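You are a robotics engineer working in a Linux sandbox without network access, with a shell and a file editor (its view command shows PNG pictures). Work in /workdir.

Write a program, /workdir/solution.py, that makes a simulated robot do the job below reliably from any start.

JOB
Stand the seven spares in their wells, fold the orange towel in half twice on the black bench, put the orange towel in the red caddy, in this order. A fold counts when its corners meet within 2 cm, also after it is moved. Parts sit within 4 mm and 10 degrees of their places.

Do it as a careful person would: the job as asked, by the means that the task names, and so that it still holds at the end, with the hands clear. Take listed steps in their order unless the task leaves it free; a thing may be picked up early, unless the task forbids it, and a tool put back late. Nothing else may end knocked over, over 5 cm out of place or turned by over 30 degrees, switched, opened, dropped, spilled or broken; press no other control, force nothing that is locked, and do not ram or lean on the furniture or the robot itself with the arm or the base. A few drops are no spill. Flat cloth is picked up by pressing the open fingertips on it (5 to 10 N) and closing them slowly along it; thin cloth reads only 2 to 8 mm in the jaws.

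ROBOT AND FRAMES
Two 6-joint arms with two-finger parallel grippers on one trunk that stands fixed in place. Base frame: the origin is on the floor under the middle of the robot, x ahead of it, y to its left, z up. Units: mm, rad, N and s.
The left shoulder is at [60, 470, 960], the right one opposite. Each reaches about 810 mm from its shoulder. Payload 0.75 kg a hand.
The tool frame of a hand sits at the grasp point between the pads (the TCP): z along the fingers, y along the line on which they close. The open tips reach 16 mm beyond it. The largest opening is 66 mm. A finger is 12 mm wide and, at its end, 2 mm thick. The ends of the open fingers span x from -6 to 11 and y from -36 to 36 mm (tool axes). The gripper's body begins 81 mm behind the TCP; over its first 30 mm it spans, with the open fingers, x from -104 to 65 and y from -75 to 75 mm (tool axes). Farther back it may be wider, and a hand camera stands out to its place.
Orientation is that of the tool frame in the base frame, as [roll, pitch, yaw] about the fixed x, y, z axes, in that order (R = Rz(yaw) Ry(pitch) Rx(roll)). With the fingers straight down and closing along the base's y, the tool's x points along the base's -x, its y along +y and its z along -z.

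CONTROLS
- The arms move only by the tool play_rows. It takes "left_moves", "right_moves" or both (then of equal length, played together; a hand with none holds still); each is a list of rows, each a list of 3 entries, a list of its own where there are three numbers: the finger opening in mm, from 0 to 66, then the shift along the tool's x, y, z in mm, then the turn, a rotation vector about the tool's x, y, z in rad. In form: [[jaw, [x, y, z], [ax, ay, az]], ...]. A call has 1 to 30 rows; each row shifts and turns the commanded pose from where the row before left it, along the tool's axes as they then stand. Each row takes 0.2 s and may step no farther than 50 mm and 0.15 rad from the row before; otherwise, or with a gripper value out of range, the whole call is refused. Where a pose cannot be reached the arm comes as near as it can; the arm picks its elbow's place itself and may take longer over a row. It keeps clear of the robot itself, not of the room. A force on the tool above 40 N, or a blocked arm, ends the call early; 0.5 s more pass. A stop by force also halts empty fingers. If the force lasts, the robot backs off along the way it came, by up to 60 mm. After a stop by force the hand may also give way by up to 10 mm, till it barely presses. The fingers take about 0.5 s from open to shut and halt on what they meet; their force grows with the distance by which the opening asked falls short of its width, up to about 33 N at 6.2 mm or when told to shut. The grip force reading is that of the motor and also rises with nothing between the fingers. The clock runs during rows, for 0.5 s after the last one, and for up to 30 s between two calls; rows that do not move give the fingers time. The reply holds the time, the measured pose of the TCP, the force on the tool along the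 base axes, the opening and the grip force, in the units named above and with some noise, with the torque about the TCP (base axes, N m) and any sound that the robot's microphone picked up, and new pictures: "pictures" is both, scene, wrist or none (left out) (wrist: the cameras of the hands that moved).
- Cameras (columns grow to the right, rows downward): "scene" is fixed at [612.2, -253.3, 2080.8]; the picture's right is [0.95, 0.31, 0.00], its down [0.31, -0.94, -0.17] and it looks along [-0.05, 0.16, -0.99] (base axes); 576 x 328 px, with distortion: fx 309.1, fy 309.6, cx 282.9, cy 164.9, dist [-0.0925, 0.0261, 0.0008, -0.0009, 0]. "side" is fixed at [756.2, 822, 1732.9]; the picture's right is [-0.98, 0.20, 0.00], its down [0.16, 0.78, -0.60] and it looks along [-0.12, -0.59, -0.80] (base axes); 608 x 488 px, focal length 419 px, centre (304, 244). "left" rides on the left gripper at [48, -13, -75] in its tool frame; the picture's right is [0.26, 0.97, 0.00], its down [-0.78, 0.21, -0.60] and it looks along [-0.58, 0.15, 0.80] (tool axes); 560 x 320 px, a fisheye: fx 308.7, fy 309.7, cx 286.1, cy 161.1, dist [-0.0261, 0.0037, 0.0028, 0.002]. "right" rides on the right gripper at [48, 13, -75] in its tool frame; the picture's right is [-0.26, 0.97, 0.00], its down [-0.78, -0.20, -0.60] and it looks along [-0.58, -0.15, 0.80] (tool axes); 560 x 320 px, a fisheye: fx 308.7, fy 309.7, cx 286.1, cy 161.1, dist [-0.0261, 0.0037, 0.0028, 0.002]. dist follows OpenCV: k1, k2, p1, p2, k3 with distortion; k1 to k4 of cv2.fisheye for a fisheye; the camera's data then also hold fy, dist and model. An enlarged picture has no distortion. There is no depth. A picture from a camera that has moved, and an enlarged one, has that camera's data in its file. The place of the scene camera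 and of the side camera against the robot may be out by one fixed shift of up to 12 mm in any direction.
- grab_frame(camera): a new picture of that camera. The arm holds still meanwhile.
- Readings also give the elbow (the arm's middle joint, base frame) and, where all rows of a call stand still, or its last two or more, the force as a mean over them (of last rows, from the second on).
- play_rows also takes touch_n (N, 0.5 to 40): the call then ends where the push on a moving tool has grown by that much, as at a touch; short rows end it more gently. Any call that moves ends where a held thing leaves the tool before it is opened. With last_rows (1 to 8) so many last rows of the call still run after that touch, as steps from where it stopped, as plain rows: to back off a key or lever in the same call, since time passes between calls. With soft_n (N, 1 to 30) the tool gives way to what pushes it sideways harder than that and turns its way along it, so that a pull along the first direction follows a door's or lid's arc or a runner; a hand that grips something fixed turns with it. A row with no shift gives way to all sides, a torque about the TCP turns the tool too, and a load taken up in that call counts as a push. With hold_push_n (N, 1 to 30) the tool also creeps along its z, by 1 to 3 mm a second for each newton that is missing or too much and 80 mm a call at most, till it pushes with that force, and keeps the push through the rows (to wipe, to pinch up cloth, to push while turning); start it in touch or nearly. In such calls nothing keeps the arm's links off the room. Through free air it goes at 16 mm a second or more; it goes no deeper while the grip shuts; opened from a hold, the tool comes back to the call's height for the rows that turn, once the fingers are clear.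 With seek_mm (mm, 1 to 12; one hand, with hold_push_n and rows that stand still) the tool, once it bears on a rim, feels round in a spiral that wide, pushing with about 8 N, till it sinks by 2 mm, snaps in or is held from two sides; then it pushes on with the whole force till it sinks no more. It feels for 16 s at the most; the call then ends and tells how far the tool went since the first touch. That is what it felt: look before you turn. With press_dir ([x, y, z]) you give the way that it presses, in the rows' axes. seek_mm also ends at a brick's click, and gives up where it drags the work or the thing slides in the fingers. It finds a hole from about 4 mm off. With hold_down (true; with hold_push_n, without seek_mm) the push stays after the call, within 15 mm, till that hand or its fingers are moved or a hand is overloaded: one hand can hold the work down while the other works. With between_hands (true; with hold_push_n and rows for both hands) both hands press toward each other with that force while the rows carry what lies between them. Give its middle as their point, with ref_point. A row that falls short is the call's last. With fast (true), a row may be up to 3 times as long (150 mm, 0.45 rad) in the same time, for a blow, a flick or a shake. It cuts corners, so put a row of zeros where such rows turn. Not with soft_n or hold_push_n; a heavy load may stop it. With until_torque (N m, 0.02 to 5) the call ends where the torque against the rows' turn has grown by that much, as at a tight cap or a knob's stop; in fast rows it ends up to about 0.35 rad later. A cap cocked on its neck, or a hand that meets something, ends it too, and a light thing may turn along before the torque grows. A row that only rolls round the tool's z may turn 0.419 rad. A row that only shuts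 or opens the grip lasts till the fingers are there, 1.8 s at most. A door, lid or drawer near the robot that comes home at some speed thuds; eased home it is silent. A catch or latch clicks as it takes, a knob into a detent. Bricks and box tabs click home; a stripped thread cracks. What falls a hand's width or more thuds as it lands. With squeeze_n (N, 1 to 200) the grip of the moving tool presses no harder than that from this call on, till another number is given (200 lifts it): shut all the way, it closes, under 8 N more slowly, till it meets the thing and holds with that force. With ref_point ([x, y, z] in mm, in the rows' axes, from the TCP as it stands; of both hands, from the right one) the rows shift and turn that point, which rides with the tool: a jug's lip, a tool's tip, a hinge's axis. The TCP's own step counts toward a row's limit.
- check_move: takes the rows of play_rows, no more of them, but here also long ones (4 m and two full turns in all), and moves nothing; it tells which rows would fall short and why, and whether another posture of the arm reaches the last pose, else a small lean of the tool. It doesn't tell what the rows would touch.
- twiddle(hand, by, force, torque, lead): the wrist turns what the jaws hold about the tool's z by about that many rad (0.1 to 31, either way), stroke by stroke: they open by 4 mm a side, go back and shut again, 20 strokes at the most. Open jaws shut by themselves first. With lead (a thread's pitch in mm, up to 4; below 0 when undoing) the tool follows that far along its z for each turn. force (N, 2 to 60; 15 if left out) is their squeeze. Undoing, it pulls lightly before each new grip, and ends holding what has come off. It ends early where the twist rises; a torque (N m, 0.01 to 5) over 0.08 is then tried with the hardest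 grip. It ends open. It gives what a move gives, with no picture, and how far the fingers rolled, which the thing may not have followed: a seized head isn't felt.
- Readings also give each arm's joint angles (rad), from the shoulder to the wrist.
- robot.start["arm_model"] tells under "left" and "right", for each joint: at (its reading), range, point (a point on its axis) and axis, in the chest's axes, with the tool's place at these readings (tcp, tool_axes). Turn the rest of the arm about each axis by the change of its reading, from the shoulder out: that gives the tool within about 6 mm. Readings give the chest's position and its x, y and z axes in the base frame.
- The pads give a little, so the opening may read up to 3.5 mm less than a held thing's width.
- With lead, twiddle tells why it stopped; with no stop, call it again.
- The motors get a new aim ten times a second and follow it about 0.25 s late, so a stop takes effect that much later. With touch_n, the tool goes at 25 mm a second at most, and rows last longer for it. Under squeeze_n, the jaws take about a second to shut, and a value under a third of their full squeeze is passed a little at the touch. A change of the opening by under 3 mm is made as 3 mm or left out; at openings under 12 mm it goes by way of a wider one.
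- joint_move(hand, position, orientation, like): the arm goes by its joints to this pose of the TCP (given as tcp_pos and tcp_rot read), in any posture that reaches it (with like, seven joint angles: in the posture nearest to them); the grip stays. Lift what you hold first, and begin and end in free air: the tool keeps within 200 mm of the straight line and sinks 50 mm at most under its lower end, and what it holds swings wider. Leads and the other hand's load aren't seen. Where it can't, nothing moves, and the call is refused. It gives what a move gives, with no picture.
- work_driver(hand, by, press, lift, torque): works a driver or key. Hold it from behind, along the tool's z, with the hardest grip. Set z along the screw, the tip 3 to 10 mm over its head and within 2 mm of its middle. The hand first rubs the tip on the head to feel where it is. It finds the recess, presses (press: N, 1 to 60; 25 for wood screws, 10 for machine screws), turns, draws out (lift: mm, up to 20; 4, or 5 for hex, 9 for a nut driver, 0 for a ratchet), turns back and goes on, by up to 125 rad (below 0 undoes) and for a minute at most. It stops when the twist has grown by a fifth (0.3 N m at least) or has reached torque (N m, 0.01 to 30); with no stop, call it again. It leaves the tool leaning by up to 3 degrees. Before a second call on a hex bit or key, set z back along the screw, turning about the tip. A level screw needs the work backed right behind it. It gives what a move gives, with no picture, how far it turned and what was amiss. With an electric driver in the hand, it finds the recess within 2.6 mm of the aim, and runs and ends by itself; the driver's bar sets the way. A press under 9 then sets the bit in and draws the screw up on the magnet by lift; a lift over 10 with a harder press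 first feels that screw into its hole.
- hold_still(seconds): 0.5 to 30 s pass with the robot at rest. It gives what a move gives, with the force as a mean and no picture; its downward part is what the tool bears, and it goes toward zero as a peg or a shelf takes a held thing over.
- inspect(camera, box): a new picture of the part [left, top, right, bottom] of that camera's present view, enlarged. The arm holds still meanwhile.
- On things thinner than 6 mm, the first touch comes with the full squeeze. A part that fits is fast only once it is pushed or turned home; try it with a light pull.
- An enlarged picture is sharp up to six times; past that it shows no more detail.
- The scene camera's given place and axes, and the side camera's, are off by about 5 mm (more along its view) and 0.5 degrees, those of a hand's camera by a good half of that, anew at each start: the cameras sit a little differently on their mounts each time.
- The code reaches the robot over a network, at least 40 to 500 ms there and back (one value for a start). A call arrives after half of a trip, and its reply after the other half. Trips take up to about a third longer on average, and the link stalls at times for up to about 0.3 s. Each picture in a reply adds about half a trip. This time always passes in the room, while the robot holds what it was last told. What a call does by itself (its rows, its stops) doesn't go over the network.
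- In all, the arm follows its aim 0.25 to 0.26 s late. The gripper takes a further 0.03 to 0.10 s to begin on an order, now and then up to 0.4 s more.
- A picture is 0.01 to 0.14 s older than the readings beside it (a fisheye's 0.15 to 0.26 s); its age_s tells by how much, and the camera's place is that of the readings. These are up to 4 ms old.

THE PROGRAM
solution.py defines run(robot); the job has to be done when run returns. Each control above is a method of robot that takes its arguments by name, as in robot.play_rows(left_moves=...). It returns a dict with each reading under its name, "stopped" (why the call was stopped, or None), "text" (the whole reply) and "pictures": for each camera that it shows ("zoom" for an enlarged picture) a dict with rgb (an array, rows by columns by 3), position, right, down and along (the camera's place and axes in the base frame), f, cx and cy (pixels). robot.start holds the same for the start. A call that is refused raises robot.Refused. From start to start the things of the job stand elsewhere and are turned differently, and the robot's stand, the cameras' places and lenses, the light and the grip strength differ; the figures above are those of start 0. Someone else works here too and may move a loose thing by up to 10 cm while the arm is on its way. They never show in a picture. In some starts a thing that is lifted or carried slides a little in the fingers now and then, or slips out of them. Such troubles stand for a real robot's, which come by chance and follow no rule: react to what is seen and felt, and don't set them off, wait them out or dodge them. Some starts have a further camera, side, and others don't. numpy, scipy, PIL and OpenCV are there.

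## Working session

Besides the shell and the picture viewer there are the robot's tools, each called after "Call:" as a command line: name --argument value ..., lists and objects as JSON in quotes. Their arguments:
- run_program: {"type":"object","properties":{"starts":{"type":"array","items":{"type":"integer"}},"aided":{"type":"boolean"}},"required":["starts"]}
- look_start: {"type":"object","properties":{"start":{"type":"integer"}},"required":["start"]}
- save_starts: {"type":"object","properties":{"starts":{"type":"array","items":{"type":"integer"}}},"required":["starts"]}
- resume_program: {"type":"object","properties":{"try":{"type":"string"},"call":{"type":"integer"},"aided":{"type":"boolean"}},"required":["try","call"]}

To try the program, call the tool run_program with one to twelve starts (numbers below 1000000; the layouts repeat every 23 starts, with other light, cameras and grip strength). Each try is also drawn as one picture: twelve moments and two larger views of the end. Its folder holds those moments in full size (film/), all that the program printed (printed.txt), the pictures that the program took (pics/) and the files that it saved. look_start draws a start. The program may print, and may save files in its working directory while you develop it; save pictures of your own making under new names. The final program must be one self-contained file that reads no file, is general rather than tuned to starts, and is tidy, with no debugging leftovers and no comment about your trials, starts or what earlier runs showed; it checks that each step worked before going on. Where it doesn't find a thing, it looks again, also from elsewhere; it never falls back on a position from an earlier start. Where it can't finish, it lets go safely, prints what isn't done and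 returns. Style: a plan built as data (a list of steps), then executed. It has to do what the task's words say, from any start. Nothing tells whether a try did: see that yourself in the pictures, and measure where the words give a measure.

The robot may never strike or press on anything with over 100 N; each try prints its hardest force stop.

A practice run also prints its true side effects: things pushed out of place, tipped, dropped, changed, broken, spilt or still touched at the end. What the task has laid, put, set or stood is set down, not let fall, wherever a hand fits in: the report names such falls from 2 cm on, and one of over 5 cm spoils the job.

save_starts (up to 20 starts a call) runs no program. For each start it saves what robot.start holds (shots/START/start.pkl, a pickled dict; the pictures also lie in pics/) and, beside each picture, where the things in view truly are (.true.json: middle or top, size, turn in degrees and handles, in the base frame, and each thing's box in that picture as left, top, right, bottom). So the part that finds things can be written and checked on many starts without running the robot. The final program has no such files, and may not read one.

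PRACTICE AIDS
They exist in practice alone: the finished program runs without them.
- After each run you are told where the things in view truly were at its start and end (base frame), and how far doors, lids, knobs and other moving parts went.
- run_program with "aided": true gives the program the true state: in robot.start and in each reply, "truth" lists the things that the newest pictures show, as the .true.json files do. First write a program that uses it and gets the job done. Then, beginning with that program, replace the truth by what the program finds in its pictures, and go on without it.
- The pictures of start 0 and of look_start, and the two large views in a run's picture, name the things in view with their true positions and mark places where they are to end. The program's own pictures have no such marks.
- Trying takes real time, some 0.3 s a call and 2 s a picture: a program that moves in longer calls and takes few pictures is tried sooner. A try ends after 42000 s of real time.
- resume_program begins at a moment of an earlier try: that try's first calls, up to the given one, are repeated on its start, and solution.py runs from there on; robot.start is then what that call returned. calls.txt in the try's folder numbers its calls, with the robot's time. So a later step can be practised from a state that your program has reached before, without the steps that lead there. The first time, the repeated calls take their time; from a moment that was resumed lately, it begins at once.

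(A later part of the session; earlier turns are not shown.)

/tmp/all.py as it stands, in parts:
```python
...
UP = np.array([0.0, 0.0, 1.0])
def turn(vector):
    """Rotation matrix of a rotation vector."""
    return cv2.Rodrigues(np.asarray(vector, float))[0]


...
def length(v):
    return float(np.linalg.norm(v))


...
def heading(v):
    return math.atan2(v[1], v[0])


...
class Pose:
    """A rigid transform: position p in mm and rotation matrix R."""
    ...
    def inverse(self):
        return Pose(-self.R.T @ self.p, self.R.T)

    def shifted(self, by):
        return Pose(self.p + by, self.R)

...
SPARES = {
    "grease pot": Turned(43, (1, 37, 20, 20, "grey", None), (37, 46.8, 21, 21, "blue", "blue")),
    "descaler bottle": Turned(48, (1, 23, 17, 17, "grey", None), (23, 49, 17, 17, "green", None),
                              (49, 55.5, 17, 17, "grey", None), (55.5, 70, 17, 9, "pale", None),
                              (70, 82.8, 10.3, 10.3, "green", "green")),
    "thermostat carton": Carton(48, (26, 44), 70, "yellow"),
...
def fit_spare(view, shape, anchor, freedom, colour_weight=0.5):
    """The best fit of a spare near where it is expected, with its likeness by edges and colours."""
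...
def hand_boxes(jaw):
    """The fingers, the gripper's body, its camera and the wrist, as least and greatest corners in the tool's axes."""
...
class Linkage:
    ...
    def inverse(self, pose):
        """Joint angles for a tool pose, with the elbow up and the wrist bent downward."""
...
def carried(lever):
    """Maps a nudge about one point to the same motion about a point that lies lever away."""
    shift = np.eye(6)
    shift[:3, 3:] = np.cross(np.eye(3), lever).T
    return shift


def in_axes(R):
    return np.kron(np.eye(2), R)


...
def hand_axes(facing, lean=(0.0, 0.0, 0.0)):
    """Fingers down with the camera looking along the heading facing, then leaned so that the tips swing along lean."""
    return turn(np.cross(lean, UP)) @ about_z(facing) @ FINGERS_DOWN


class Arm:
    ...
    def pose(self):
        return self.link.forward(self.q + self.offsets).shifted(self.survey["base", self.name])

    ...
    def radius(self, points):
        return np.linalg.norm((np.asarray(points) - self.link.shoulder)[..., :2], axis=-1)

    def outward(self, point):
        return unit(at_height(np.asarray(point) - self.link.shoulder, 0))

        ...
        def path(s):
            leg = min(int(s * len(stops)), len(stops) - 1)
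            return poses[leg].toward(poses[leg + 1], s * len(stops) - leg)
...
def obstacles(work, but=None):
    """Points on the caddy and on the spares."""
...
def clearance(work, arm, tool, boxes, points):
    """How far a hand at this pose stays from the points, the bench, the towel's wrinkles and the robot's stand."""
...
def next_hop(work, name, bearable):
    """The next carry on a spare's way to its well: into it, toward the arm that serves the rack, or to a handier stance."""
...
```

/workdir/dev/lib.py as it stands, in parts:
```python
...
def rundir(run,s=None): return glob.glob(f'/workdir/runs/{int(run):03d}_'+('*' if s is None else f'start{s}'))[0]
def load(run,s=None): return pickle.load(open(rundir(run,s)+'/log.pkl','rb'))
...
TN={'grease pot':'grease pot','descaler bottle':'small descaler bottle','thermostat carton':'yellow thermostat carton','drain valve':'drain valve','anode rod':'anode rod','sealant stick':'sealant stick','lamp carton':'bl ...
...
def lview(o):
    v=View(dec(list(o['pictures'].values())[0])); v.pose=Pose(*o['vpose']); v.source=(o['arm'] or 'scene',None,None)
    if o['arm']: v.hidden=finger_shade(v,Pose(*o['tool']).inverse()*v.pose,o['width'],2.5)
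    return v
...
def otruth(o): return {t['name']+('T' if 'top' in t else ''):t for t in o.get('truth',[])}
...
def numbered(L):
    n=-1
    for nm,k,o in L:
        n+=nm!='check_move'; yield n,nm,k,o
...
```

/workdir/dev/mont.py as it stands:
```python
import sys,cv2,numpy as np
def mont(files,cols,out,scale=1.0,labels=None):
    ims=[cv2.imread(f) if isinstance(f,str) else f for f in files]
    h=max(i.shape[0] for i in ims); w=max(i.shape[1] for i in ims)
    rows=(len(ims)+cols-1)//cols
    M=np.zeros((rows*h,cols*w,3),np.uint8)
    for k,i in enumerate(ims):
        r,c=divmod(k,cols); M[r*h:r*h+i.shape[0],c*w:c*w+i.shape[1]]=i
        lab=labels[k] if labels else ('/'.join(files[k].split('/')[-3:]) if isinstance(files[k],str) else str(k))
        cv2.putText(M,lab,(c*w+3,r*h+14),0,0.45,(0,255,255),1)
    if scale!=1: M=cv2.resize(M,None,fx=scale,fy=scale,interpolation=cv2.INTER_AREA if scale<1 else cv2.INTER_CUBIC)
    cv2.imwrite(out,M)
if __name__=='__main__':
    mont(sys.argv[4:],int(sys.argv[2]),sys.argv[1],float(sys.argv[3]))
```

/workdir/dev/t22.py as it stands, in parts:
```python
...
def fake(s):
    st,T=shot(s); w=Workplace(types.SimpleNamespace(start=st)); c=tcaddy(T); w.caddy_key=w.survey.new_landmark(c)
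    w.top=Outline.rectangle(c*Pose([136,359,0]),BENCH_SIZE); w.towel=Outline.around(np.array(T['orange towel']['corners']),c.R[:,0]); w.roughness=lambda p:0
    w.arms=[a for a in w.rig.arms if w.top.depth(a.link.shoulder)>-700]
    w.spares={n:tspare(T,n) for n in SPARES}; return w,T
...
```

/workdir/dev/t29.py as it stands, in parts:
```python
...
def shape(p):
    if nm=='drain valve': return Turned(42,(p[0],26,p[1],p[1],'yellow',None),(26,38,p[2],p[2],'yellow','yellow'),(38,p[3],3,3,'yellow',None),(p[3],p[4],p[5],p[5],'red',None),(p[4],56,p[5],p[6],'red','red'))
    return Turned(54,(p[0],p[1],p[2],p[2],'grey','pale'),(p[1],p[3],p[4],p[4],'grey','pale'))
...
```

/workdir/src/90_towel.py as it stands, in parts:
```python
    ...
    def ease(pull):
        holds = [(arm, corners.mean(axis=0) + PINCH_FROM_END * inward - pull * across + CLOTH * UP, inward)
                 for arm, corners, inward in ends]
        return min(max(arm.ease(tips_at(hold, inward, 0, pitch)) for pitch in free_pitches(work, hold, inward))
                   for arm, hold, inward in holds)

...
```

```bash
cd /workdir && cat dev/t22.py | head -50; cat src/70_rig.py
```

```text
from lib import *
import time,types
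def fake(s):
    st,T=shot(s); w=Workplace(types.SimpleNamespace(start=st)); c=tcaddy(T); w.caddy_key=w.survey.new_landmark(c)
    w.top=Outline.rectangle(c*Pose([136,359,0]),BENCH_SIZE); w.towel=Outline.around(np.array(T['orange towel']['corners']),c.R[:,0]); w.roughness=lambda p:0
    w.arms=[a for a in w.rig.arms if w.top.depth(a.link.shoulder)>-700]
    w.spares={n:tspare(T,n) for n in SPARES}; return w,T
if __name__=='__main__':
  for s in map(int,sys.argv[1:]) if sys.argv[1:] else range(23):
    w,T=fake(s); out=''; t=time.time()
    for n in SPARES:
        out+=' | '+n[:3]
        for i in range(4):
            h=next_hop(w,n,6+3*i)
            if not h: out+=' NONE'; w.spares[n]=seat_of(w.caddy,n); break
            out+=' %s%d:%.0f'%(h.arm.name[0],round(np.degrees(np.arccos(-h.grasp.R[2,2]))),h.cost); w.spares[n]=h.goal
            if length(h.goal.p-seat_of(w.caddy,n).p)<1: break
    print(s,'%.0fs'%(time.time()-t),out)
# ---------------------------------------------------------------- moving and looking

HANDS = ("left", "right")
OPEN = 66.0
FINGERS_DOWN = np.diag([-1.0, 1.0, -1.0])


class Unfinished(Exception):
    """A step can't be completed."""


class Mishap(Exception):
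    """A move went otherwise than planned; the step may be tried again after a new look."""


def hand_axes(facing, lean=(0.0, 0.0, 0.0)):
    """Fingers down with the camera looking along the heading facing, then leaned so that the tips swing along lean."""
    return turn(np.cross(lean, UP)) @ about_z(facing) @ FINGERS_DOWN


class Arm:
    """One arm's state. Poses are true ones, save aim, which is the pose last commanded."""

    def __init__(self, name, link, survey):
        self.name, self.link, self.survey = name, link, survey
        self.jaw, self.aim, self.trim = OPEN, None, np.zeros(6)
        self.least_width = None  # the opening under which what it holds is lost
        self.sag = np.array([0.011, 0.055, 0.009])
        self.doubt = np.diag([0, 0, 0, 0, 0, 0, 0.003, 0.015, 0.002]) ** 2

    def read(self, reply):
        self.read_pose = Pose(reply[self.name + "_tcp_pos"],
                              Rotation.from_euler("xyz", reply[self.name + "_tcp_rot"]).as_matrix())
        self.q = self.link.inverse(self.read_pose)
        self.width = reply[self.name + "_width"]
        self.force = np.array(reply.get(self.name + "_mean force", reply[self.name + "_contact_force"]))

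    @property
    def offsets(self):
        return self.survey["joints", self.name]

    @property
    def pose(self):
        return self.link.forward(self.q + self.offsets).shifted(self.survey["base", self.name])

    def joints_for(self, pose):
        """What the joints read when the tool truly stands at this pose."""
        return self.link.inverse(pose.shifted(-self.survey["base", self.name])) - self.offsets

    def loads(self, q):
        """How far each of the sag's terms lets the joints hang below their command."""
        loads = np.zeros((6, 3))
        loads[1, :2] = 1.0, length((self.link.chain(q)[1][4] - self.link.shoulder)[:2]) / 1000 - 0.4
        loads[2, 2] = math.sin(q[1] + q[2])
        return loads

    def stiction(self, q):
        """By how much each joint trails its command, in rad; the shoulder's friction grows with its load."""
        return np.array([4, max(11 + 30 * self.loads(q)[1, 1], 6), 5, 1.5, 1.5, 3.5]) / 1000

    def droop(self, q):
        return self.loads(q) @ self.sag

    def command(self, pose):
        q = self.joints_for(pose)
        return q - self.droop(q)

    @property
    def goal(self):
        """The true pose that the present command asks for."""
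        q = self.link.inverse(self.aim) - self.trim
        return self.link.forward(q + self.droop(q) + self.offsets).shifted(self.survey["base", self.name])

    def row(self, q, jaw):
        """The row that takes the command to these joint angles and this opening; None keeps either as it is."""
        step = np.zeros(6) if q is None else (self.aim.inverse() * self.link.forward(q)).minus(Pose())
        step /= max(1, length(step[:3]) / 49, length(step[3:]) / 0.145)
        self.aim = self.aim * Pose().nudged(step)
        if jaw is not None:
            self.jaw, self.least_width = float(np.clip(jaw, 0, OPEN)), None
        return [self.jaw, np.round(step[:3], 4).tolist(), np.round(step[3:], 6).tolist()]

    def forget_aim(self):
        """Guesses the command from the readings, after the robot has changed it by itself."""
        self.aim, self.trim = self.link.forward(self.q - self.droop(self.q)), np.zeros(6)
        self.doubt = block_diag(np.diag([12, 12, 12, 0.025, 0.025, 0.025]) ** 2, self.doubt[6:, 6:])

    def forget_depth(self, way):
        """Guesses from the readings how far the robot has moved the command along this way in order to press."""
        self.aim = self.aim.shifted(way * ((self.pose.p - self.goal.p) @ way))
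        self.doubt[:3, :3] += np.outer(way, way) * 8 ** 2 + np.eye(3)

    def learn_aim(self):
        """With the hand at rest in free air, corrects the command and the sag by the readings."""
        q = self.link.inverse(self.aim) - self.trim
        jacobian = self.link.jacobian(q)
        slope = np.column_stack([np.eye(6), jacobian @ self.loads(q)])
        noise = jacobian * (0.004 + 0.5 * (self.stiction(q) - np.abs(self.trim)))
        gain = self.doubt @ slope.T @ np.linalg.inv(slope @ self.doubt @ slope.T + noise @ noise.T)
        step = gain @ jacobian @ (self.q - q - self.droop(q))
        self.aim, self.sag = self.aim.nudged(step[:6]), self.sag + step[6:]
        self.doubt = self.doubt - gain @ slope @ self.doubt

    def bearing_down(self, force):
        """The options under which the hand keeps pushing straight down."""
        return {"hold_push_n": force, "press_dir": (-self.aim.R[2]).tolist()}

    def ease(self, *poses):
        return min(self.link.ease(pose) for pose in poses)

    def radius(self, points):
        return np.linalg.norm((np.asarray(points) - self.link.shoulder)[..., :2], axis=-1)

    def outward(self, point):
        return unit(at_height(np.asarray(point) - self.link.shoulder, 0))

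    def polar(self, pose):
        """A pose as bearing, radius and height round the waist, with the hand's lean and spin against that bearing."""
        away = pose.p - self.link.shoulder
        R = about_z(-heading(away)) @ pose.R
        axis = np.cross(-UP, R[:, 2])
        swing = unit(axis) * math.atan2(length(axis), -R[2, 2])
        return np.array([heading(away), length(away[:2]), pose.p[2], swing[0], swing[1],
                         heading(-(turn(-swing) @ R)[:, 0])])

    def from_polar(self, polar):
        bearing, radius, z, swing_x, swing_y, spin = polar
        return Pose(at_height(self.link.shoulder + radius * level(bearing), z),
                    about_z(bearing) @ turn([swing_x, swing_y, 0]) @ about_z(spin) @ FINGERS_DOWN)

    def line_to(self, *stops):
        poses = [self.goal, *stops]

        def path(s):
            leg = min(int(s * len(stops)), len(stops) - 1)
            return poses[leg].toward(poses[leg + 1], s * len(stops) - leg)
        return path

    def swing_to(self, *stops):
        polars = np.array([self.polar(pose) for pose in (self.goal, *stops)])
        return lambda s: self.from_polar([np.interp(s * len(stops), range(len(polars)), part) for part in polars.T])

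    def raised(self, pose, by):
        """The pose lifted, and drawn in as far as the arm's reach asks."""
        pose = pose.shifted(UP * by)
        wrist = pose.p - self.link.hand * pose.R[:, 2] - self.link.shoulder
        excess = length(wrist[:2]) - math.sqrt((self.link.span - 10) ** 2 - wrist[2] ** 2)
        return pose.shifted(-max(excess, 0) * unit(at_height(wrist, 0)))

    def rest_pose(self):
        """Folded over the robot's own stand, out of the overhead camera's way."""
        return self.from_polar([-math.copysign(1.45, self.link.shoulder[1]), 230, self.link.shoulder[2] + 70, 0, 0, 0])


class Rig:
    """The robot's controls, in calibrated terms."""

    def __init__(self, robot):
        self.robot, start = robot, robot.start
        links = {hand: Linkage(start["arm_model"][hand], start["chest position"]) for hand in HANDS}
        self.survey = Survey(links)
        self.arms = [Arm(hand, links[hand], self.survey) for hand in HANDS]
        self.lenses = {name: View(picture) for name, picture in start["pictures"].items()}
        self.read(start)
        for arm in self.arms:
            arm.forget_aim()
            arm.mount = arm.read_pose.inverse() * self.lenses[arm.name].pose

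    def read(self, reply):
        self.reply = reply
        for arm in self.arms:
            arm.read(reply)

    def play(self, commands, jaws=None, **options):
        """Plays lists of joint commands, one list per arm, with a list of openings for all."""
        first, count = 0, len(next(iter(commands.values())))
        jaws = [None] * count if jaws is None else jaws
        while first < count:
            part = slice(first, first + 30)
            moves = {arm.name + "_moves": list(map(arm.row, joints[part], jaws[part])) for arm, joints in commands.items()}
            self.read(self.robot.play_rows(**moves, **options))
            stopped = self.reply["stopped"]
            if "hold_push_n" not in options and any(length(arm.goal.p - arm.pose.p) > 50 for arm in commands):
                stopped = stopped or "the arm did not follow"
            if stopped:
                note("STOPPED", stopped[:90], [arm.width for arm in commands])
            for arm in commands:
                if stopped or "out of reach" in self.reply["text"]:
                    arm.forget_aim()
                elif "hold_push_n" in options:
                    arm.forget_depth(arm.aim.R @ options.get("press_dir", UP))
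            for arm in commands:
                if arm.least_width and arm.width < arm.least_width:
                    arm.least_width = None
                    raise Mishap(f"the {arm.name} hand lost its hold")
            if stopped and "held thing" not in stopped:
                raise Mishap(stopped)
            first += int(re.search(r"row (\d+)", stopped + " row 30")[1]) if stopped else 30

    def follow(self, paths, speed=200.0, rest=1, touching=False, **options):
        """Moves arms together along paths, each a function from 0..1 to true poses, easing in and out."""
        marks = np.linspace(0, 1, 41)
        cost = np.full(40, 1e-6)
        for path in paths.values():
            poses = [path(s) for s in marks]
            steps = np.array([b.minus(a) for a, b in zip(poses, poses[1:])])
            cost = np.maximum.reduce([cost, np.linalg.norm(steps[:, :3], axis=1) / (0.2 * speed),
                                      np.linalg.norm(steps[:, 3:], axis=1) / min(0.125, speed / 1000)])
        total = np.append(0, np.cumsum(cost))
        count = int(math.ceil(total[-1])) + 2
        pace = np.minimum(1, np.minimum(np.arange(count) + 1, count - np.arange(count)) / 3)
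        stations = np.interp(np.cumsum(pace) / pace.sum() * total[-1], total, marks)
        commands = {}
        for arm, path in paths.items():
            before, commands[arm] = arm.command(path(0)), []
            for s in stations:
                q = arm.command(path(s))
                slack = arm.stiction(q)
                arm.trim, before = np.clip(arm.trim + 300 * slack * (q - before), -slack, slack), q
                commands[arm].append(q + arm.trim)
            commands[arm] += commands[arm][-1:] * rest
        self.play(commands, **options)
        if not touching:
            for arm in paths:
                arm.learn_aim()

    def line(self, arm, pose, speed=120.0, **options):
        self.follow({arm: arm.line_to(pose)}, speed, **options)

    def lines(self, routes, speed=90.0, **options):
        self.follow({arm: arm.line_to(*poses) for arm, poses in routes.items()}, speed, **options)

    def swing(self, arm, pose, speed=210.0, **options):
        self.follow({arm: arm.swing_to(pose)}, speed, **options)

    def settle(self, goals, within=1.5, tries=4):
        """Corrects the commands till each arm stands at its goal."""
        for _ in range(tries):
            errors = {arm: goal.minus(arm.pose) for arm, goal in goals.items()}
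            paths = {arm: arm.line_to(arm.goal.nudged(0.8 * error)) for arm, error in errors.items()
                     if length(error * [1, 1, 0.5, 40, 40, 40]) > within}
            if not paths:
                return
            self.follow(paths, 60.0)

    def grip(self, arms, jaw, rows=3, **options):
        self.play({arm: [None] * rows for arm in arms}, [jaw] * rows, **options)

    def press(self, arm, force, rows):
        """Lets the hand creep straight down till it pushes with this force."""
        self.play({arm: [None] * rows}, **arm.bearing_down(force))

    def park(self, *arms):
        """Draws arms up and in, then round to their rest."""
        paths = {}
        for arm in arms:
            rest = arm.rest_pose()
            if length(arm.pose.p - rest.p) > 40:
                paths[arm] = arm.swing_to(arm.from_polar([arm.polar(arm.goal)[0], *arm.polar(rest)[1:]]), rest)
        if paths:
            self.follow(paths, 210.0, rest=0)

    def calibrated(self, view, arm):
        """Gives a picture its camera's true pose and, for a hand's camera, the fingers' shade."""
        view.source = (arm.name, arm.q, arm.mount) if arm else ("scene", None, self.lenses["scene"].pose)
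        self.survey.refresh(view)
        if arm:
            view.hidden = finger_shade(view, arm.pose.inverse() * view.pose, arm.width, 2.5)
        return view

    def look(self, arm=None):
        """A new picture from an arm's camera, or from the overhead one."""
        name = arm.name if arm else "scene"
        reply = self.robot.grab_frame(camera=name)
        return self.with_pose(View(reply["pictures"][name]), arm)

    def with_pose(self, view, arm):
        if arm:
            arm.q = arm.link.inverse(view.pose * arm.mount.inverse())
        return self.calibrated(view, arm)

    def enlarged(self, middle, half, arm=None):
        name = arm.name if arm else "scene"
        size = self.lenses[name].size
        middle = np.clip(middle, 0, size)
        box = np.concatenate([np.maximum(middle - half, 0), np.minimum(middle + half, size)])
        reply = self.robot.inspect(camera=name, box=[int(round(v)) for v in box])
        return self.with_pose(View(reply["pictures"]["zoom"]), arm)

    def lens(self, arm=None):
        """A camera's whole view from where it now stands, to reckon with; its picture is an old one."""
        return self.calibrated(copy.copy(self.lenses[arm.name if arm else "scene"]), arm)

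    def zoom(self, points, arm=None, margin=15.0):
        """An enlarged picture that takes in these points."""
        wide = self.lens(arm)
        pixels = wide.pixels(np.atleast_2d(points))
        pad = margin * wide.focal[0] / length(np.mean(np.atleast_2d(points), axis=0) - wide.pose.p)
        half = np.maximum(np.ptp(pixels, axis=0) / 2 + pad, wide.size / 12)
        return self.enlarged((pixels.min(axis=0) + pixels.max(axis=0)) / 2, half, arm)

    def overview(self, points):
        """A sharp overhead picture of these points, stitched from enlarged tiles."""
        wide = self.lens()
        pixels = np.clip(wide.pixels(points), 0, wide.size)
        half, rim = wide.size / [12, 8.6], 5
        counts = np.ceil((np.ptp(pixels, axis=0) + 1) / (2 * (half - rim)))
        low = (pixels.min(axis=0) + pixels.max(axis=0)) / 2 - counts * (half - rim)
        tiles = np.unique((pixels - low) // (2 * (half - rim)), axis=0)
        return stitched([self.enlarged(low + (2 * tile + 1) * (half - rim), half) for tile in tiles])
```

```bash
cd /workdir && cat dev/lib.py | head -30; cat > dev/t40.py <<'E'
from t22 import *
w,T=fake(257); a=w.arms[0]; L=a.link
print(L.shoulder,L.span,L.hand,L.upper,L.fore,L.limits)
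n='sealant stick'; p=w.spares[n]; print(p.p,a.radius(p.p), a.radius(p.p))
for h in (46,63):
  for pit in range(30,91,10):
    o=a.outward(p.p); t=Pose(p.p+UP*h,hand_axes(heading(o),o*np.radians(pit)))
    print(h,pit,round(a.ease(t),3),np.round(L.inverse(t),2),round(L.span-length(t.p-L.hand*t.R[:,2]-L.shoulder)),round(clearance(w,a,t,hand_boxes(42),obstacles(w,n))))
print(next_hop(w,n,6))
E
cd dev && python3 t40.py
```

```text
import glob,pickle,json,sys,os
sys.path.insert(0,'/workdir/dev')
for _f in sorted(glob.glob('/workdir/src/*.py')): exec(compile(open(_f).read(),_f,'exec'))
from mont import mont
np.set_printoptions(precision=2,suppress=True,linewidth=170)
def dec(p):
    p=dict(p)
    if p['rgb'].ndim<3: p['rgb']=cv2.imdecode(p['rgb'],1)[...,::-1]
    return p
def rundir(run,s=None): return glob.glob(f'/workdir/runs/{int(run):03d}_'+('*' if s is None else f'start{s}'))[0]
def load(run,s=None): return pickle.load(open(rundir(run,s)+'/log.pkl','rb'))
def wr(n,rgb): cv2.imwrite('/workdir/view/'+n,np.ascontiguousarray(rgb[...,::-1]) if rgb.ndim==3 else rgb)
def rpose(d,h): return Pose(d[h+'_tcp_pos'],Rotation.from_euler('xyz',d[h+'_tcp_rot']).as_matrix())
def truths(L):
    T={}
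    for n,k,o in L[:6]:
        for t in o.get('truth',[]): T.setdefault(t['name']+('T' if 'top' in t else ''),t)
    return T
def tcaddy(T):
    c=T['red caddyT']; return Pose(c['top'],about_z(np.radians(c['yaw']+90)))*Pose([0,36,-4])
def draw(v,P,col=(0,255,0),im=None,sc=1):
    if im is None: im=cv2.resize(v.rgb[...,::-1],None,fx=sc,fy=sc,interpolation=cv2.INTER_CUBIC)
    for p in v.pixels(P):
        q=np.round((p+.5)*sc-.5).astype(int)
        if 0<=q[0]<im.shape[1] and 0<=q[1]<im.shape[0]: im[q[1]:q[1]+1+(sc<2),q[0]:q[0]+1+(sc<2)]=col
    return im
def note(*a): print(*a)
TN={'grease pot':'grease pot','descaler bottle':'small descaler bottle','thermostat carton':'yellow thermostat carton','drain valve':'drain valve','anode rod':'anode rod','sealant stick':'sealant stick','lamp carton':'blue lamp carton'}
def tspare(T,n):
    t=T[TN[n]]; return Pose(t['centre'][:2]+[t['foot_top_z'][0]],about_z(np.radians(t['yaw']+90)))
[ 60.  470.  960.2] 605.91206279932 199.74618710590445 [ 59.47   0.03 300.02] 300.052062145426 [[-3.05  3.05]
 [-1.82  1.22]
 [ 0.03  3.11]
 [-3.05  3.05]
 [-1.83  2.2 ]
 [-3.05  3.05]]
[802. 421. 744.] 743.6161644289344 743.6161644289344
46 30 -0.458 [-0.07  1.29  0.36  0.    0.97 -0.  ] -38 32
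46 40 -0.221 [-0.07  1.32  0.36  0.    0.76 -0.  ] -10 20
46 50 -0.132 [-0.07  1.23  0.62  0.    0.41 -0.  ] 14 5
46 60 -0.123 [-0.07  1.18  0.84  0.    0.08 -0.  ] 31 -8
46 70 -1.242 [-0.07  1.19  0.93  3.14  0.2  -3.14] 41 -21
46 80 -1.242 [-0.07  1.25  0.95  3.14  0.45 -3.14] 42 -27
46 90 -1.242 [-0.07  1.34  0.89 -3.14  0.65  3.14] 36 -29
63 30 -0.461 [-0.07  1.26  0.36 -0.    1.   -0.  ] -38 43
63 40 -0.193 [-0.07  1.29  0.36  0.    0.79 -0.  ] -9 31
63 50 -0.096 [-0.07  1.2   0.64  0.    0.43 -0.  ] 15 17
63 60 -0.103 [-0.07  1.14  0.86  0.    0.1  -0.  ] 33 2
63 70 -1.242 [-0.07  1.15  0.96  3.14  0.19 -3.14] 44 -14
63 80 -1.242 [-0.07  1.2   0.98  3.14  0.44 -3.14] 46 -24
63 90 -1.242 [-0.07  1.28  0.93 -3.14  0.65  3.14] 41 -29
None
```

```bash
cd /workdir && sed -n 1,3p runs/083_start251/calls.txt | cut -c1-300; grep -n -i -E "reach|stop|block" runs/083_start251/calls.txt | cut -c1-250 | head -20; cat dev/pp.py; ls runs/083_start251/pics | wc -l; ls runs/083_start251/pics | grep png | sed -n 95,190p | tr '\n' ' '
```

```text
1 4.0 s play_rows
2 4.4 s grab_frame
3 6.7 s inspect
"""pp.py run:start:pattern:a:b ... : raw pictures of a run"""
from lib import *
ims=[];lab=[]
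for a in sys.argv[1:]:
    run,s,pat,lo,hi=a.split(':')
    for f in sorted(glob.glob(rundir(run,s)+'/pics/*%s*.png'%pat))[int(lo):int(hi) if hi else None]:
        im=cv2.imread(f); k=min(400/im.shape[1],280/im.shape[0]); ims.append(cv2.resize(im,None,fx=k,fy=k,interpolation=cv2.INTER_AREA)); lab.append(s+' '+os.path.basename(f)[:-4])
print(len(ims)); mont(ims,4,'/workdir/view/a.png',labels=lab)
528
217_left.png 220_left.png 227_left.png 231_left.png 236_left.png 251_left.png 258_left.png 263_zoom.png 264_scene.png 265_zoom.png 266_zoom.png 267_zoom.png 268_zoom.png 269_zoom.png 271_left.png 274_left.png 278_left.png 283_left.png 290_left.png 292_zoom.png 293_scene.png 294_zoom.png 295_zoom.png 296_zoom.png 297_zoom.png 298_zoom.png 300_right.png 303_right.png 307_right.png 312_right.png 314_right.png 322_right.png 337_right.png 339_zoom.png 340_scene.png 341_zoom.png 342_zoom.png 343_zoom.png 344_zoom.png 345_zoom.png 347_left.png 350_left.png 356_left.png 361_left.png 368_left.png 370_zoom.png 371_scene.png 372_zoom.png 373_zoom.png 374_zoom.png 375_zoom.png 376_zoom.png 378_right.png 381_right.png 385_right.png 389_right.png 391_right.png 408_right.png 410_zoom.png 411_scene.png 412_zoom.png 413_zoom.png 414_zoom.png 415_zoom.png 417_left.png 420_left.png 426_left.png 430_left.png 438_left.png 440_zoom.png 441_scene.png 442_zoom.png 443_zoom.png 444_zoom.png 445_zoom.png 446_zoom.png 448_right.png 451_right.png 456_right.png 460_right.png 462_right.png 476_right.png 478_zoom.png 479_scene.png 480_zoom.png 481_zoom.png 482_zoom.png 484_left.png 487_left.png 492_left.png 496_left.png 504_left.png 506_zoom.png 507_scene.png 508_zoom.png 509_zoom.png 
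```

```bash
cd /workdir && ls runs/083_start251/pics | grep -E "(left|right).png" | sed -n 25,55p | tr '\n' ' '; cat > dev/pq.py <<'E'
"""pq.py run:start:regex:firstcall:lastcall ... : raw pictures of a run by call number"""
from lib import *
ims=[];lab=[]
for a in sys.argv[1:]:
    run,s,pat,lo,hi=a.split(':')
    for f in sorted(glob.glob(rundir(run,s)+'/pics/*.png')):
        b=os.path.basename(f)
        if re.search(pat,b) and int(lo)<=int(b.split('_')[0])<=int(hi):
            im=cv2.imread(f); k=min(400/im.shape[1],280/im.shape[0]); ims.append(cv2.resize(im,None,fx=k,fy=k,interpolation=cv2.INTER_AREA)); lab.append(s+' '+b[:-4])
print(len(ims)); mont(ims,4,'/workdir/view/a.png',labels=lab)
E
cd dev; python3 pq.py '83:251:left|right:165:292'
```

```text
180_right.png 186_right.png 190_right.png 193_right.png 207_right.png 217_left.png 220_left.png 227_left.png 231_left.png 236_left.png 251_left.png 258_left.png 271_left.png 274_left.png 278_left.png 283_left.png 290_left.png 300_right.png 303_right.png 307_right.png 312_right.png 314_right.png 322_right.png 337_right.png 347_left.png 350_left.png 356_left.png 361_left.png 368_left.png 378_right.png 381_right.png 19
```

View /workdir/view/a.png

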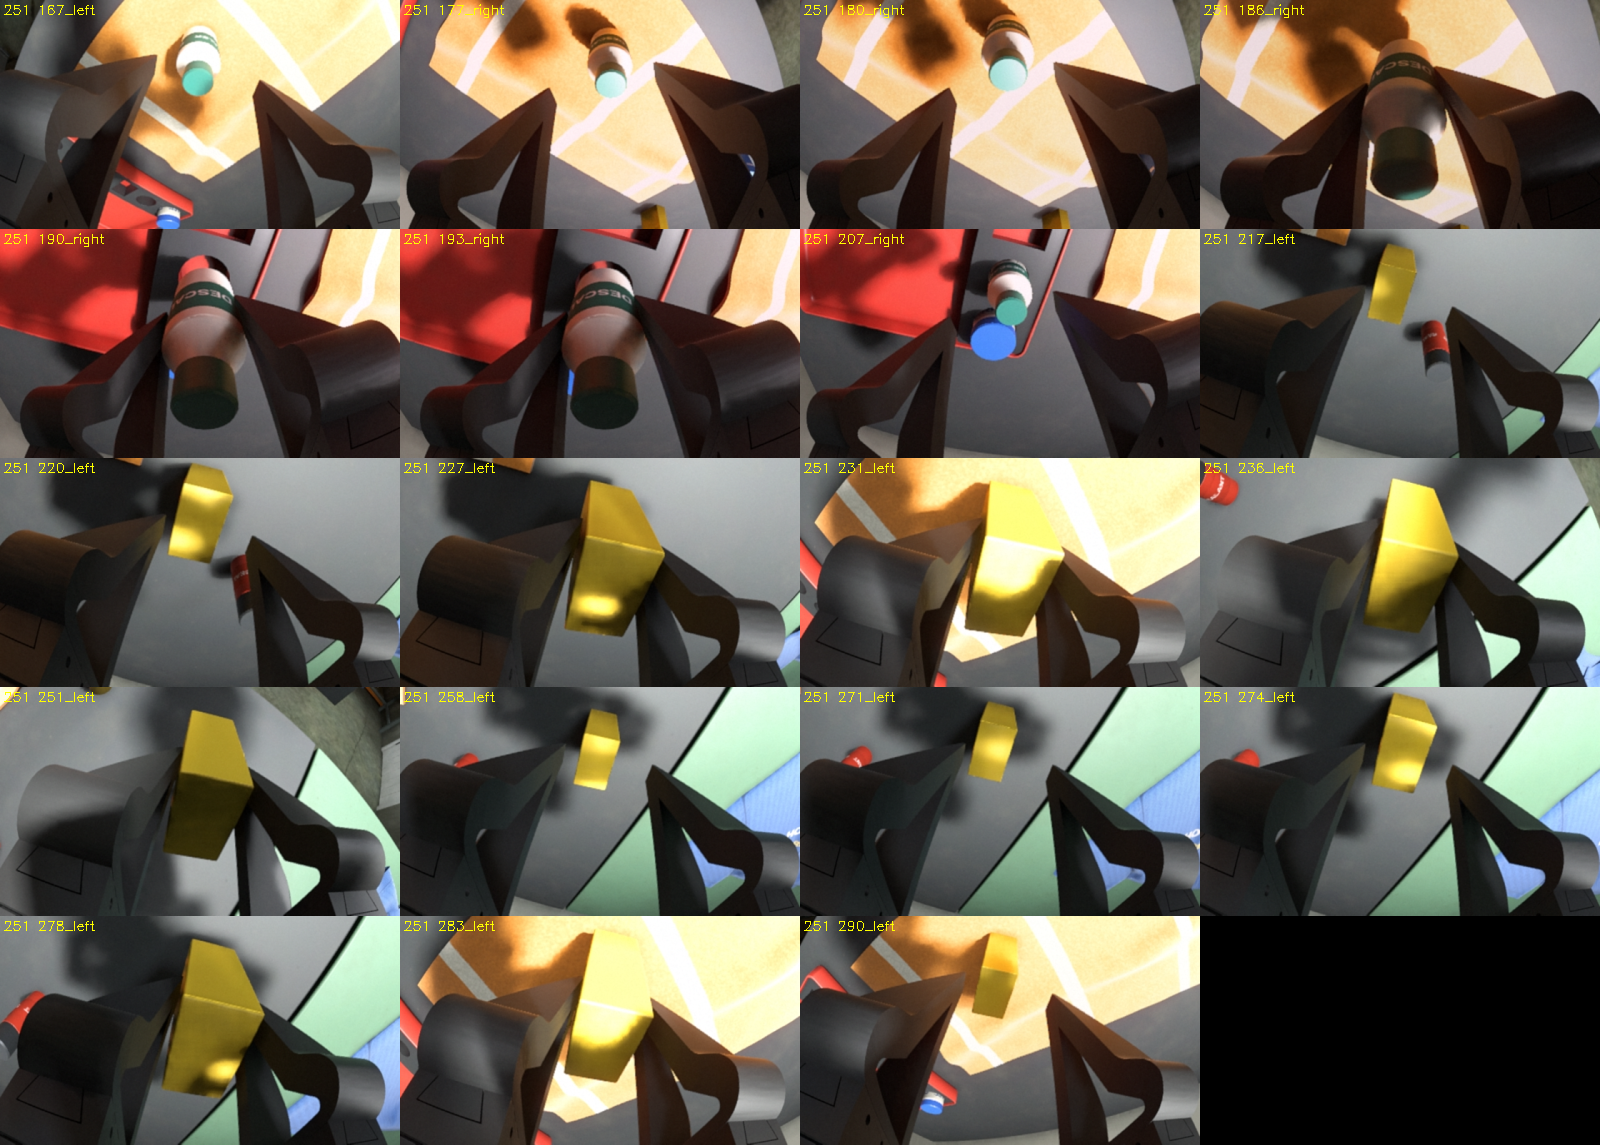

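```bash
cd /workdir && grep -l "check_hold" dev/*.py; ls dev | tr '\n' ' '; du -sh runs; ls runs | wc -l; ls runs/*/log.pkl | wc -l; df -h . | tail -1
```

```text
dev/final_v1.py
dev/t92.py
benchset.pkl cal.pkl cal2.pkl cal3.pkl counter cv.pkl dry.py e.py e70.py e71.py e72.py ed.py ev.sh fin.py final.py final_v1.py fits.py kin0.py lib.py lint.py lyingset.pkl mont.py pp.py pq.py raw.py rp.py sh2.py sh3.py show.py sm.py sum.py t.py t1.py t10.py t11.py t12.py t13.py t14.py t15.py t16.py t2.py t20.py t21.py t22.py t23.py t24.py t25.py t26.py t27.py t28.py t29.py t3.py t30.py t31.py t32.py t33.py t34.py t35.py t36.py t37.py t38.py t39.py t4.py t40.py t41.py t42.py t5.py t50.py t51.py t52.py t53.py t54.py t55.py t56.py t57.py t58.py t59.py t6.py t60.py t61.py t62.py t63.py t64.py t65.py t66.py t67.py t68.py t7.py t70.py t71.py t72.py t73.py t74.py t75.py t76.py t77.py t78.py t79.py t7b.py t8.py t80.py t81.py t82.py t83.py t84.py t85.py t9.py t90.py t91.py t92.py t93.py t94.py t95.py tw.py tw2.py tw3.py tw4.py x1.py x2.py x3.py x4.py x5.py x6.py x7.py x8.py x9.py x_base.py x_towel.py y1.py y2.py y3.py 19G	runs
222
189
/dev/vda        252G   22G   60G  27% /
```

```bash
cd /workdir && cat dev/t92.py; cat mk.sh; cat dev/x_base.py | head -70; cat dev/y1.py; grep -h " hold " runs/08[2]*/notes.txt | head -3
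```

```text
import lib,time
from lib import *
import types
lib.tag=lambda **k:0
L=load(78,219); O={n:o for n,nm,k,o in numbered(L)}
o=O[236]; held=Pose(*o['tool']).inverse()*Pose(*o['fit'])
for n in (246,257,272,283,365):
    o=O[n]; w=types.SimpleNamespace(held=held,hop=types.SimpleNamespace(name='thermostat carton',arm=types.SimpleNamespace(pose=Pose(*o['tool']))))
    t=time.time(); check_hold(w,lview(o)); held=w.held; p=Pose(*o['tool'])*held; print('   ',time.time()-t,p(UP*35),np.degrees(np.arccos(p.R[2,2])),otruth(o)['yellow thermostat carton']['centre'],otruth(o)['yellow thermostat carton']['tilt'])
#!/bin/bash
cd /workdir; cat src/*.py > /tmp/all.py; python3 dev/lint.py /tmp/all.py || { echo "def run(robot): pass" > solution.py; exit 1; }
cat src/*.py dev/x_base.py dev/$1 > solution.py; echo "$2" >> solution.py; python3 -m py_compile solution.py
import pickle, time, os
LOG=[]
class Rec:
    def __init__(s,robot):
        s.r=robot; s.start=robot.start; s.last=robot.start; s.Refused=robot.Refused
        LOG.append(('start',{},s.strip(robot.start)))
    def strip(s,d):
        o=dict(d); o['pictures']={c:{k:(cv2.imencode('.png',v[...,::-1])[1] if k=='rgb' else v) for k,v in p.items()} for c,p in (d.get('pictures') or {}).items()}
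        return o
    def __getattr__(s,n):
        f=getattr(s.r,n)
        def g(**k):
            t=time.time(); d=f(**k); o=s.strip(d); o['wall']=time.time()-t; LOG.append((n,k,o))
            if 'left_tcp_pos' in d: s.last=d
            return d
        return g
def save(): pickle.dump(LOG,open('log.pkl','wb'))
def tag(**k): LOG[-1][2].update(k)
def rpose(d,h): return Pose(d[h+'_tcp_pos'],Rotation.from_euler('xyz',d[h+'_tcp_rot']).as_matrix())
def xtool(yaw,tilt=0,side=0):
    return about_z(yaw)@turn([side,0,0])@turn([0,-tilt,0])@np.diag([-1.,1,-1])
def xrows(a,b,jaw,step=40,astep=0.12):
    w=turn_of(a.R.T@b.R)
    n=int(max(1,np.ceil(length(b.p-a.p)/step),np.ceil(length(w)/astep)))
    out=[];R=a.R
    for i in range(n):
        out.append([float(jaw),(R.T@(b.p-a.p)/n).tolist(),(w/n).tolist()]); R=R@turn(w/n)
    return out
class X:
    def __init__(s,r,h): s.r=r; s.h=h; s.c=rpose(r.last,h); s.jaw=66
    def go(s,T,still=2,step=40,**k):
        rows=xrows(s.c,T,s.jaw,step)+[[s.jaw,[0,0,0],[0,0,0]]]*still
        while len(rows)>30: s.r.play_rows(**{s.h+'_moves':rows[:30]}); rows=rows[30:]
        d=s.r.play_rows(**{s.h+'_moves':rows},**k); s.c=T; tag(cmd=(s.h,T.p,T.R)); return d
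    def jm(s,T):
        d=s.r.joint_move(hand=s.h,position=T.p.tolist(),orientation=Rotation.from_matrix(T.R).as_euler('xyz').tolist()); s.c=T; tag(cmd=(s.h,T.p,T.R)); return d
def xzoom(r,cam,view,P,rad):
    px=view.pixels(np.array(P,float)); h=rad*view.focal[0]/length(np.array(P)-view.pose.p)
    b=[px[0]-h,px[1]-h,px[0]+h,px[1]+h]
    b=[int(round(np.clip(v,0,m))) for v,m in zip(b,list(view.size)*2)]
    try: return r.inspect(camera=cam,box=b)
    except r.Refused as e: print('refused',b,e)
def truths(d): return {t['name']+('T' if 'top' in t else ''):t for t in d.get('truth',[])}
import warnings; warnings.filterwarnings("ignore",message="Gimbal")
def fmt(a):
    if isinstance(a,Pose): return fmt(a.p)+fmt(np.degrees(Rotation.from_matrix(a.R).as_euler('xyz')))
    if isinstance(a,(float,np.floating)): return '%.2f'%a
    if isinstance(a,np.ndarray): return np.array2string(a,precision=1,suppress_small=True,max_line_width=200).replace('\n','')
    if isinstance(a,(list,tuple)): return '('+' '.join(fmt(x) for x in a)+')'
    return str(a)
def note(*a):
    n=sum(1 for x in LOG if x[0] not in('start','check_move'))
    NOTES.append('[%d] '%n+' '.join(fmt(x) for x in a))
NOTES=[]
def save():
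    pickle.dump(LOG,open('log.pkl','wb')); open('notes.txt','w').write('\n'.join(NOTES)+'\n')
TN={'grease pot':'grease pot','descaler bottle':'small descaler bottle','thermostat carton':'yellow thermostat carton','drain valve':'drain valve','anode rod':'anode rod','sealant stick':'sealant stick','lamp carton':'blue lamp carton'}
def tspare(T,n):
    t=T[TN[n]]; return Pose(t['centre'][:2]+[t['foot_top_z'][0]],about_z(np.radians(t['yaw']+90)))
_wp=Rig.with_pose
def _wp2(self,view,arm):
    v=_wp(self,view,arm); tag(vpose=(v.pose.p,v.pose.R),arm=arm and arm.name,tool=arm and (arm.pose.p,arm.pose.R),width=arm and arm.width,bench=self.survey.bench if 'bench' in self.survey.blocks else None); return v
Rig.with_pose=_wp2
import types,io
class _P(pickle.Pickler):
    def persistent_id(s,o):
        if isinstance(o,Rec): return 'ROBOT'
        if isinstance(o,(type,types.FunctionType)) and globals().get(o.__name__) is o: return o.__name__
def ncalls(): return BASE[0]+sum(1 for x in LOG if x[0] not in('start','check_move'))
BASE=[0]
import traceback
def run(robot):
    r=Rec(robot)
    try:
        first=0
        if globals().get("VARIANTS"): variant(*VARIANTS)
        if globals().get('RESUME'):
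            run_,n,first=RESUME(robot) if callable(RESUME) else RESUME; w=restore(r,run_,n)
        else: w=Workplace(r)
        for step in PLAN[first:globals().get('UPTO',99)]:
            t=time.time(); c=time.process_time(); note('STEP',step.what)
            try: carry_out(w,step)
            except Unfinished as e: note('UNFINISHED',e); print('UNFINISHED',step.what,e); break
            rough=w.roughness; w.roughness=None; checkpoint(w,'%.0fs'%(time.time()-t)); w.roughness=rough
    except Exception: note(traceback.format_exc()); print(traceback.format_exc()[-90:])
    finally: save()
[58] hold 0 0.66 1.00 [ 0.1 -0.6  0.3  0.  -0.2  0. ]
[62] hold 0 0.60 1.00 [ 0.  -0.   0.  -0.   0.1  0. ]
[86] hold 0 0.49 1.00 [-0.3  1.2  0.3 -0.6 -0.7  0.4]
```

```bash
cd /workdir && tail -22 dev/lib.py; cat > dev/h1.py <<'E'
"""collect held pictures"""
from lib import *
D=[]
for d in sorted(glob.glob('/workdir/runs/*/log.pkl')):
    run=int(d.split('/')[3][:3])
    if run<56: continue
    L=pickle.load(open(d,'rb')); prev=None
    for n,nm,k,o in numbered(L):
        if nm=='play_rows' and k.get('squeeze_n') in (14,25): prev=None
        if 'fit' in o and o.get('what')=='held':
            T=otruth(o).get(TN[o['name']]); held=Pose(*o['tool']).inverse()*Pose(*o['fit'])
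            D.append(dict(id=(run,int(d.split('start')[1].split('/')[0]),n),o={a:b for a,b in o.items() if a not in('truth','text')},T=T,prev=prev and (prev.p,prev.R),held=(held.p,held.R))); prev=held
pickle.dump(D,open('held.pkl','wb')); print(len(D))
E
cd dev; time python3 h1.py
```

```text
def gauge(L):
    """true frame -> program's frame, by the caddy"""
    C=[o for n,k,o in L if 'caddy' in o][0]['caddy']; T=truths(L); t=tcaddy(T); return Pose(C[0]-t.p)
def starts(run): return sorted(int(d.split('start')[-1]) for d in glob.glob(f'/workdir/runs/{int(run):03d}_*'))
def numbered(L):
    n=-1
    for nm,k,o in L:
        n+=nm!='check_move'; yield n,nm,k,o
def crop(v,P,size=160,im=None,pad=50):
    px=v.pixels(P); w=int(min(np.ptp(px,axis=0).max()+pad,400))
    return cv2.resize(cv2.getRectSubPix(v.rgb[...,::-1].copy() if im is None else im,(w,w),tuple(map(float,np.clip((px.max(0)+px.min(0))/2,0,v.size-1)))),(size,size),interpolation=cv2.INTER_AREA)
def mosaics(L):
    grp=[]
    for n,nm,k,o in numbered(L+[('end',{},{})]):
        if nm=='inspect' and k['camera']=='scene' and o.get('what') in(None,'tile') and o.get('bench'): grp.append(o)
        elif grp:
            T={}
            for g in grp: T.update(otruth(g))
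            yield n-1,grp,T; grp=[]
def disc(c,r,step):
    g=np.arange(-r,r+.1,step); return c+np.array([(x,y,0) for x in g for y in g if x*x+y*y<=r*r])
def stance_of(t): return 'standing' if t['tilt']<20 else 'lying' if 70<t['tilt']<110 else 'upside down' if t['tilt']>160 else None
2897
real	0m8.679s
user	0m6.515s
sys	0m2.146s
```

```bash
cd /workdir/dev && cat > h2.py <<'E'
"""all candidates for carton holds"""
from lib import *
import multiprocessing as mp,time
cv2.setNumThreads(1)
D=pickle.load(open('held.pkl','rb'))
def one(d):
    o=d['o']; tool=Pose(*o['tool']); shape=SPARES[o['name']]; v=lview(o); v.hidden=None; held=Pose(*d['prev'])
    def slid(slide,tilt,pivot=Pose()):
        anchor=(tool*pivot*Pose(R=turn([0,tilt,0]))*pivot.inverse()*held).shifted(-UP*slide)
        freedom=carried(anchor.p-tool.p)@in_axes(tool.R)@np.diag([2.0,1.5,1.5,0.015,0.035,0.03])
        try: f=fit_spare(v,shape,anchor,freedom)
        except cv2.error: return (0,0,0,anchor.p,anchor.R)
        return f.likeness,f.score,f.share,f.pose.p,f.pose.R
    fits=[slid(s,t) for s in (0,6,12,19,26,33,-6,-12) for t in (0,-.12,.12)]
    if max(f[0] for f in fits)<(0.38 if shape.round else 0.6):
        fits+=[slid(s,t) for s in (0,7) for t in np.arange(-1.5,1.6,.15)]
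        fits+=[slid(s,t,Pose(held.p)) for s in (0,7) for t in np.arange(-.6,.65,.1)]
    return d['id'],fits
if __name__=='__main__':
    E=[d for d in D if d['prev'] and d['T']]; print(len(E), E[0]['T'])
    with mp.Pool(2) as p: R=dict(p.map(one,E,20))
    pickle.dump(R,open('heldfits.pkl','wb'))
E
time OMP_NUM_THREADS=1 timeout 570 python3 h2.py
```

```text
1761 {'name': 'grease pot', 'centre': [396.0, 3.0, 803.0], 'size': [42.0, 42.0, 48.0], 'yaw': 47.0, 'tilt': 1, 'foot_top_z': [778.0, 827.0]}
real	3m48.063s
user	7m24.382s
sys	0m0.810s
```

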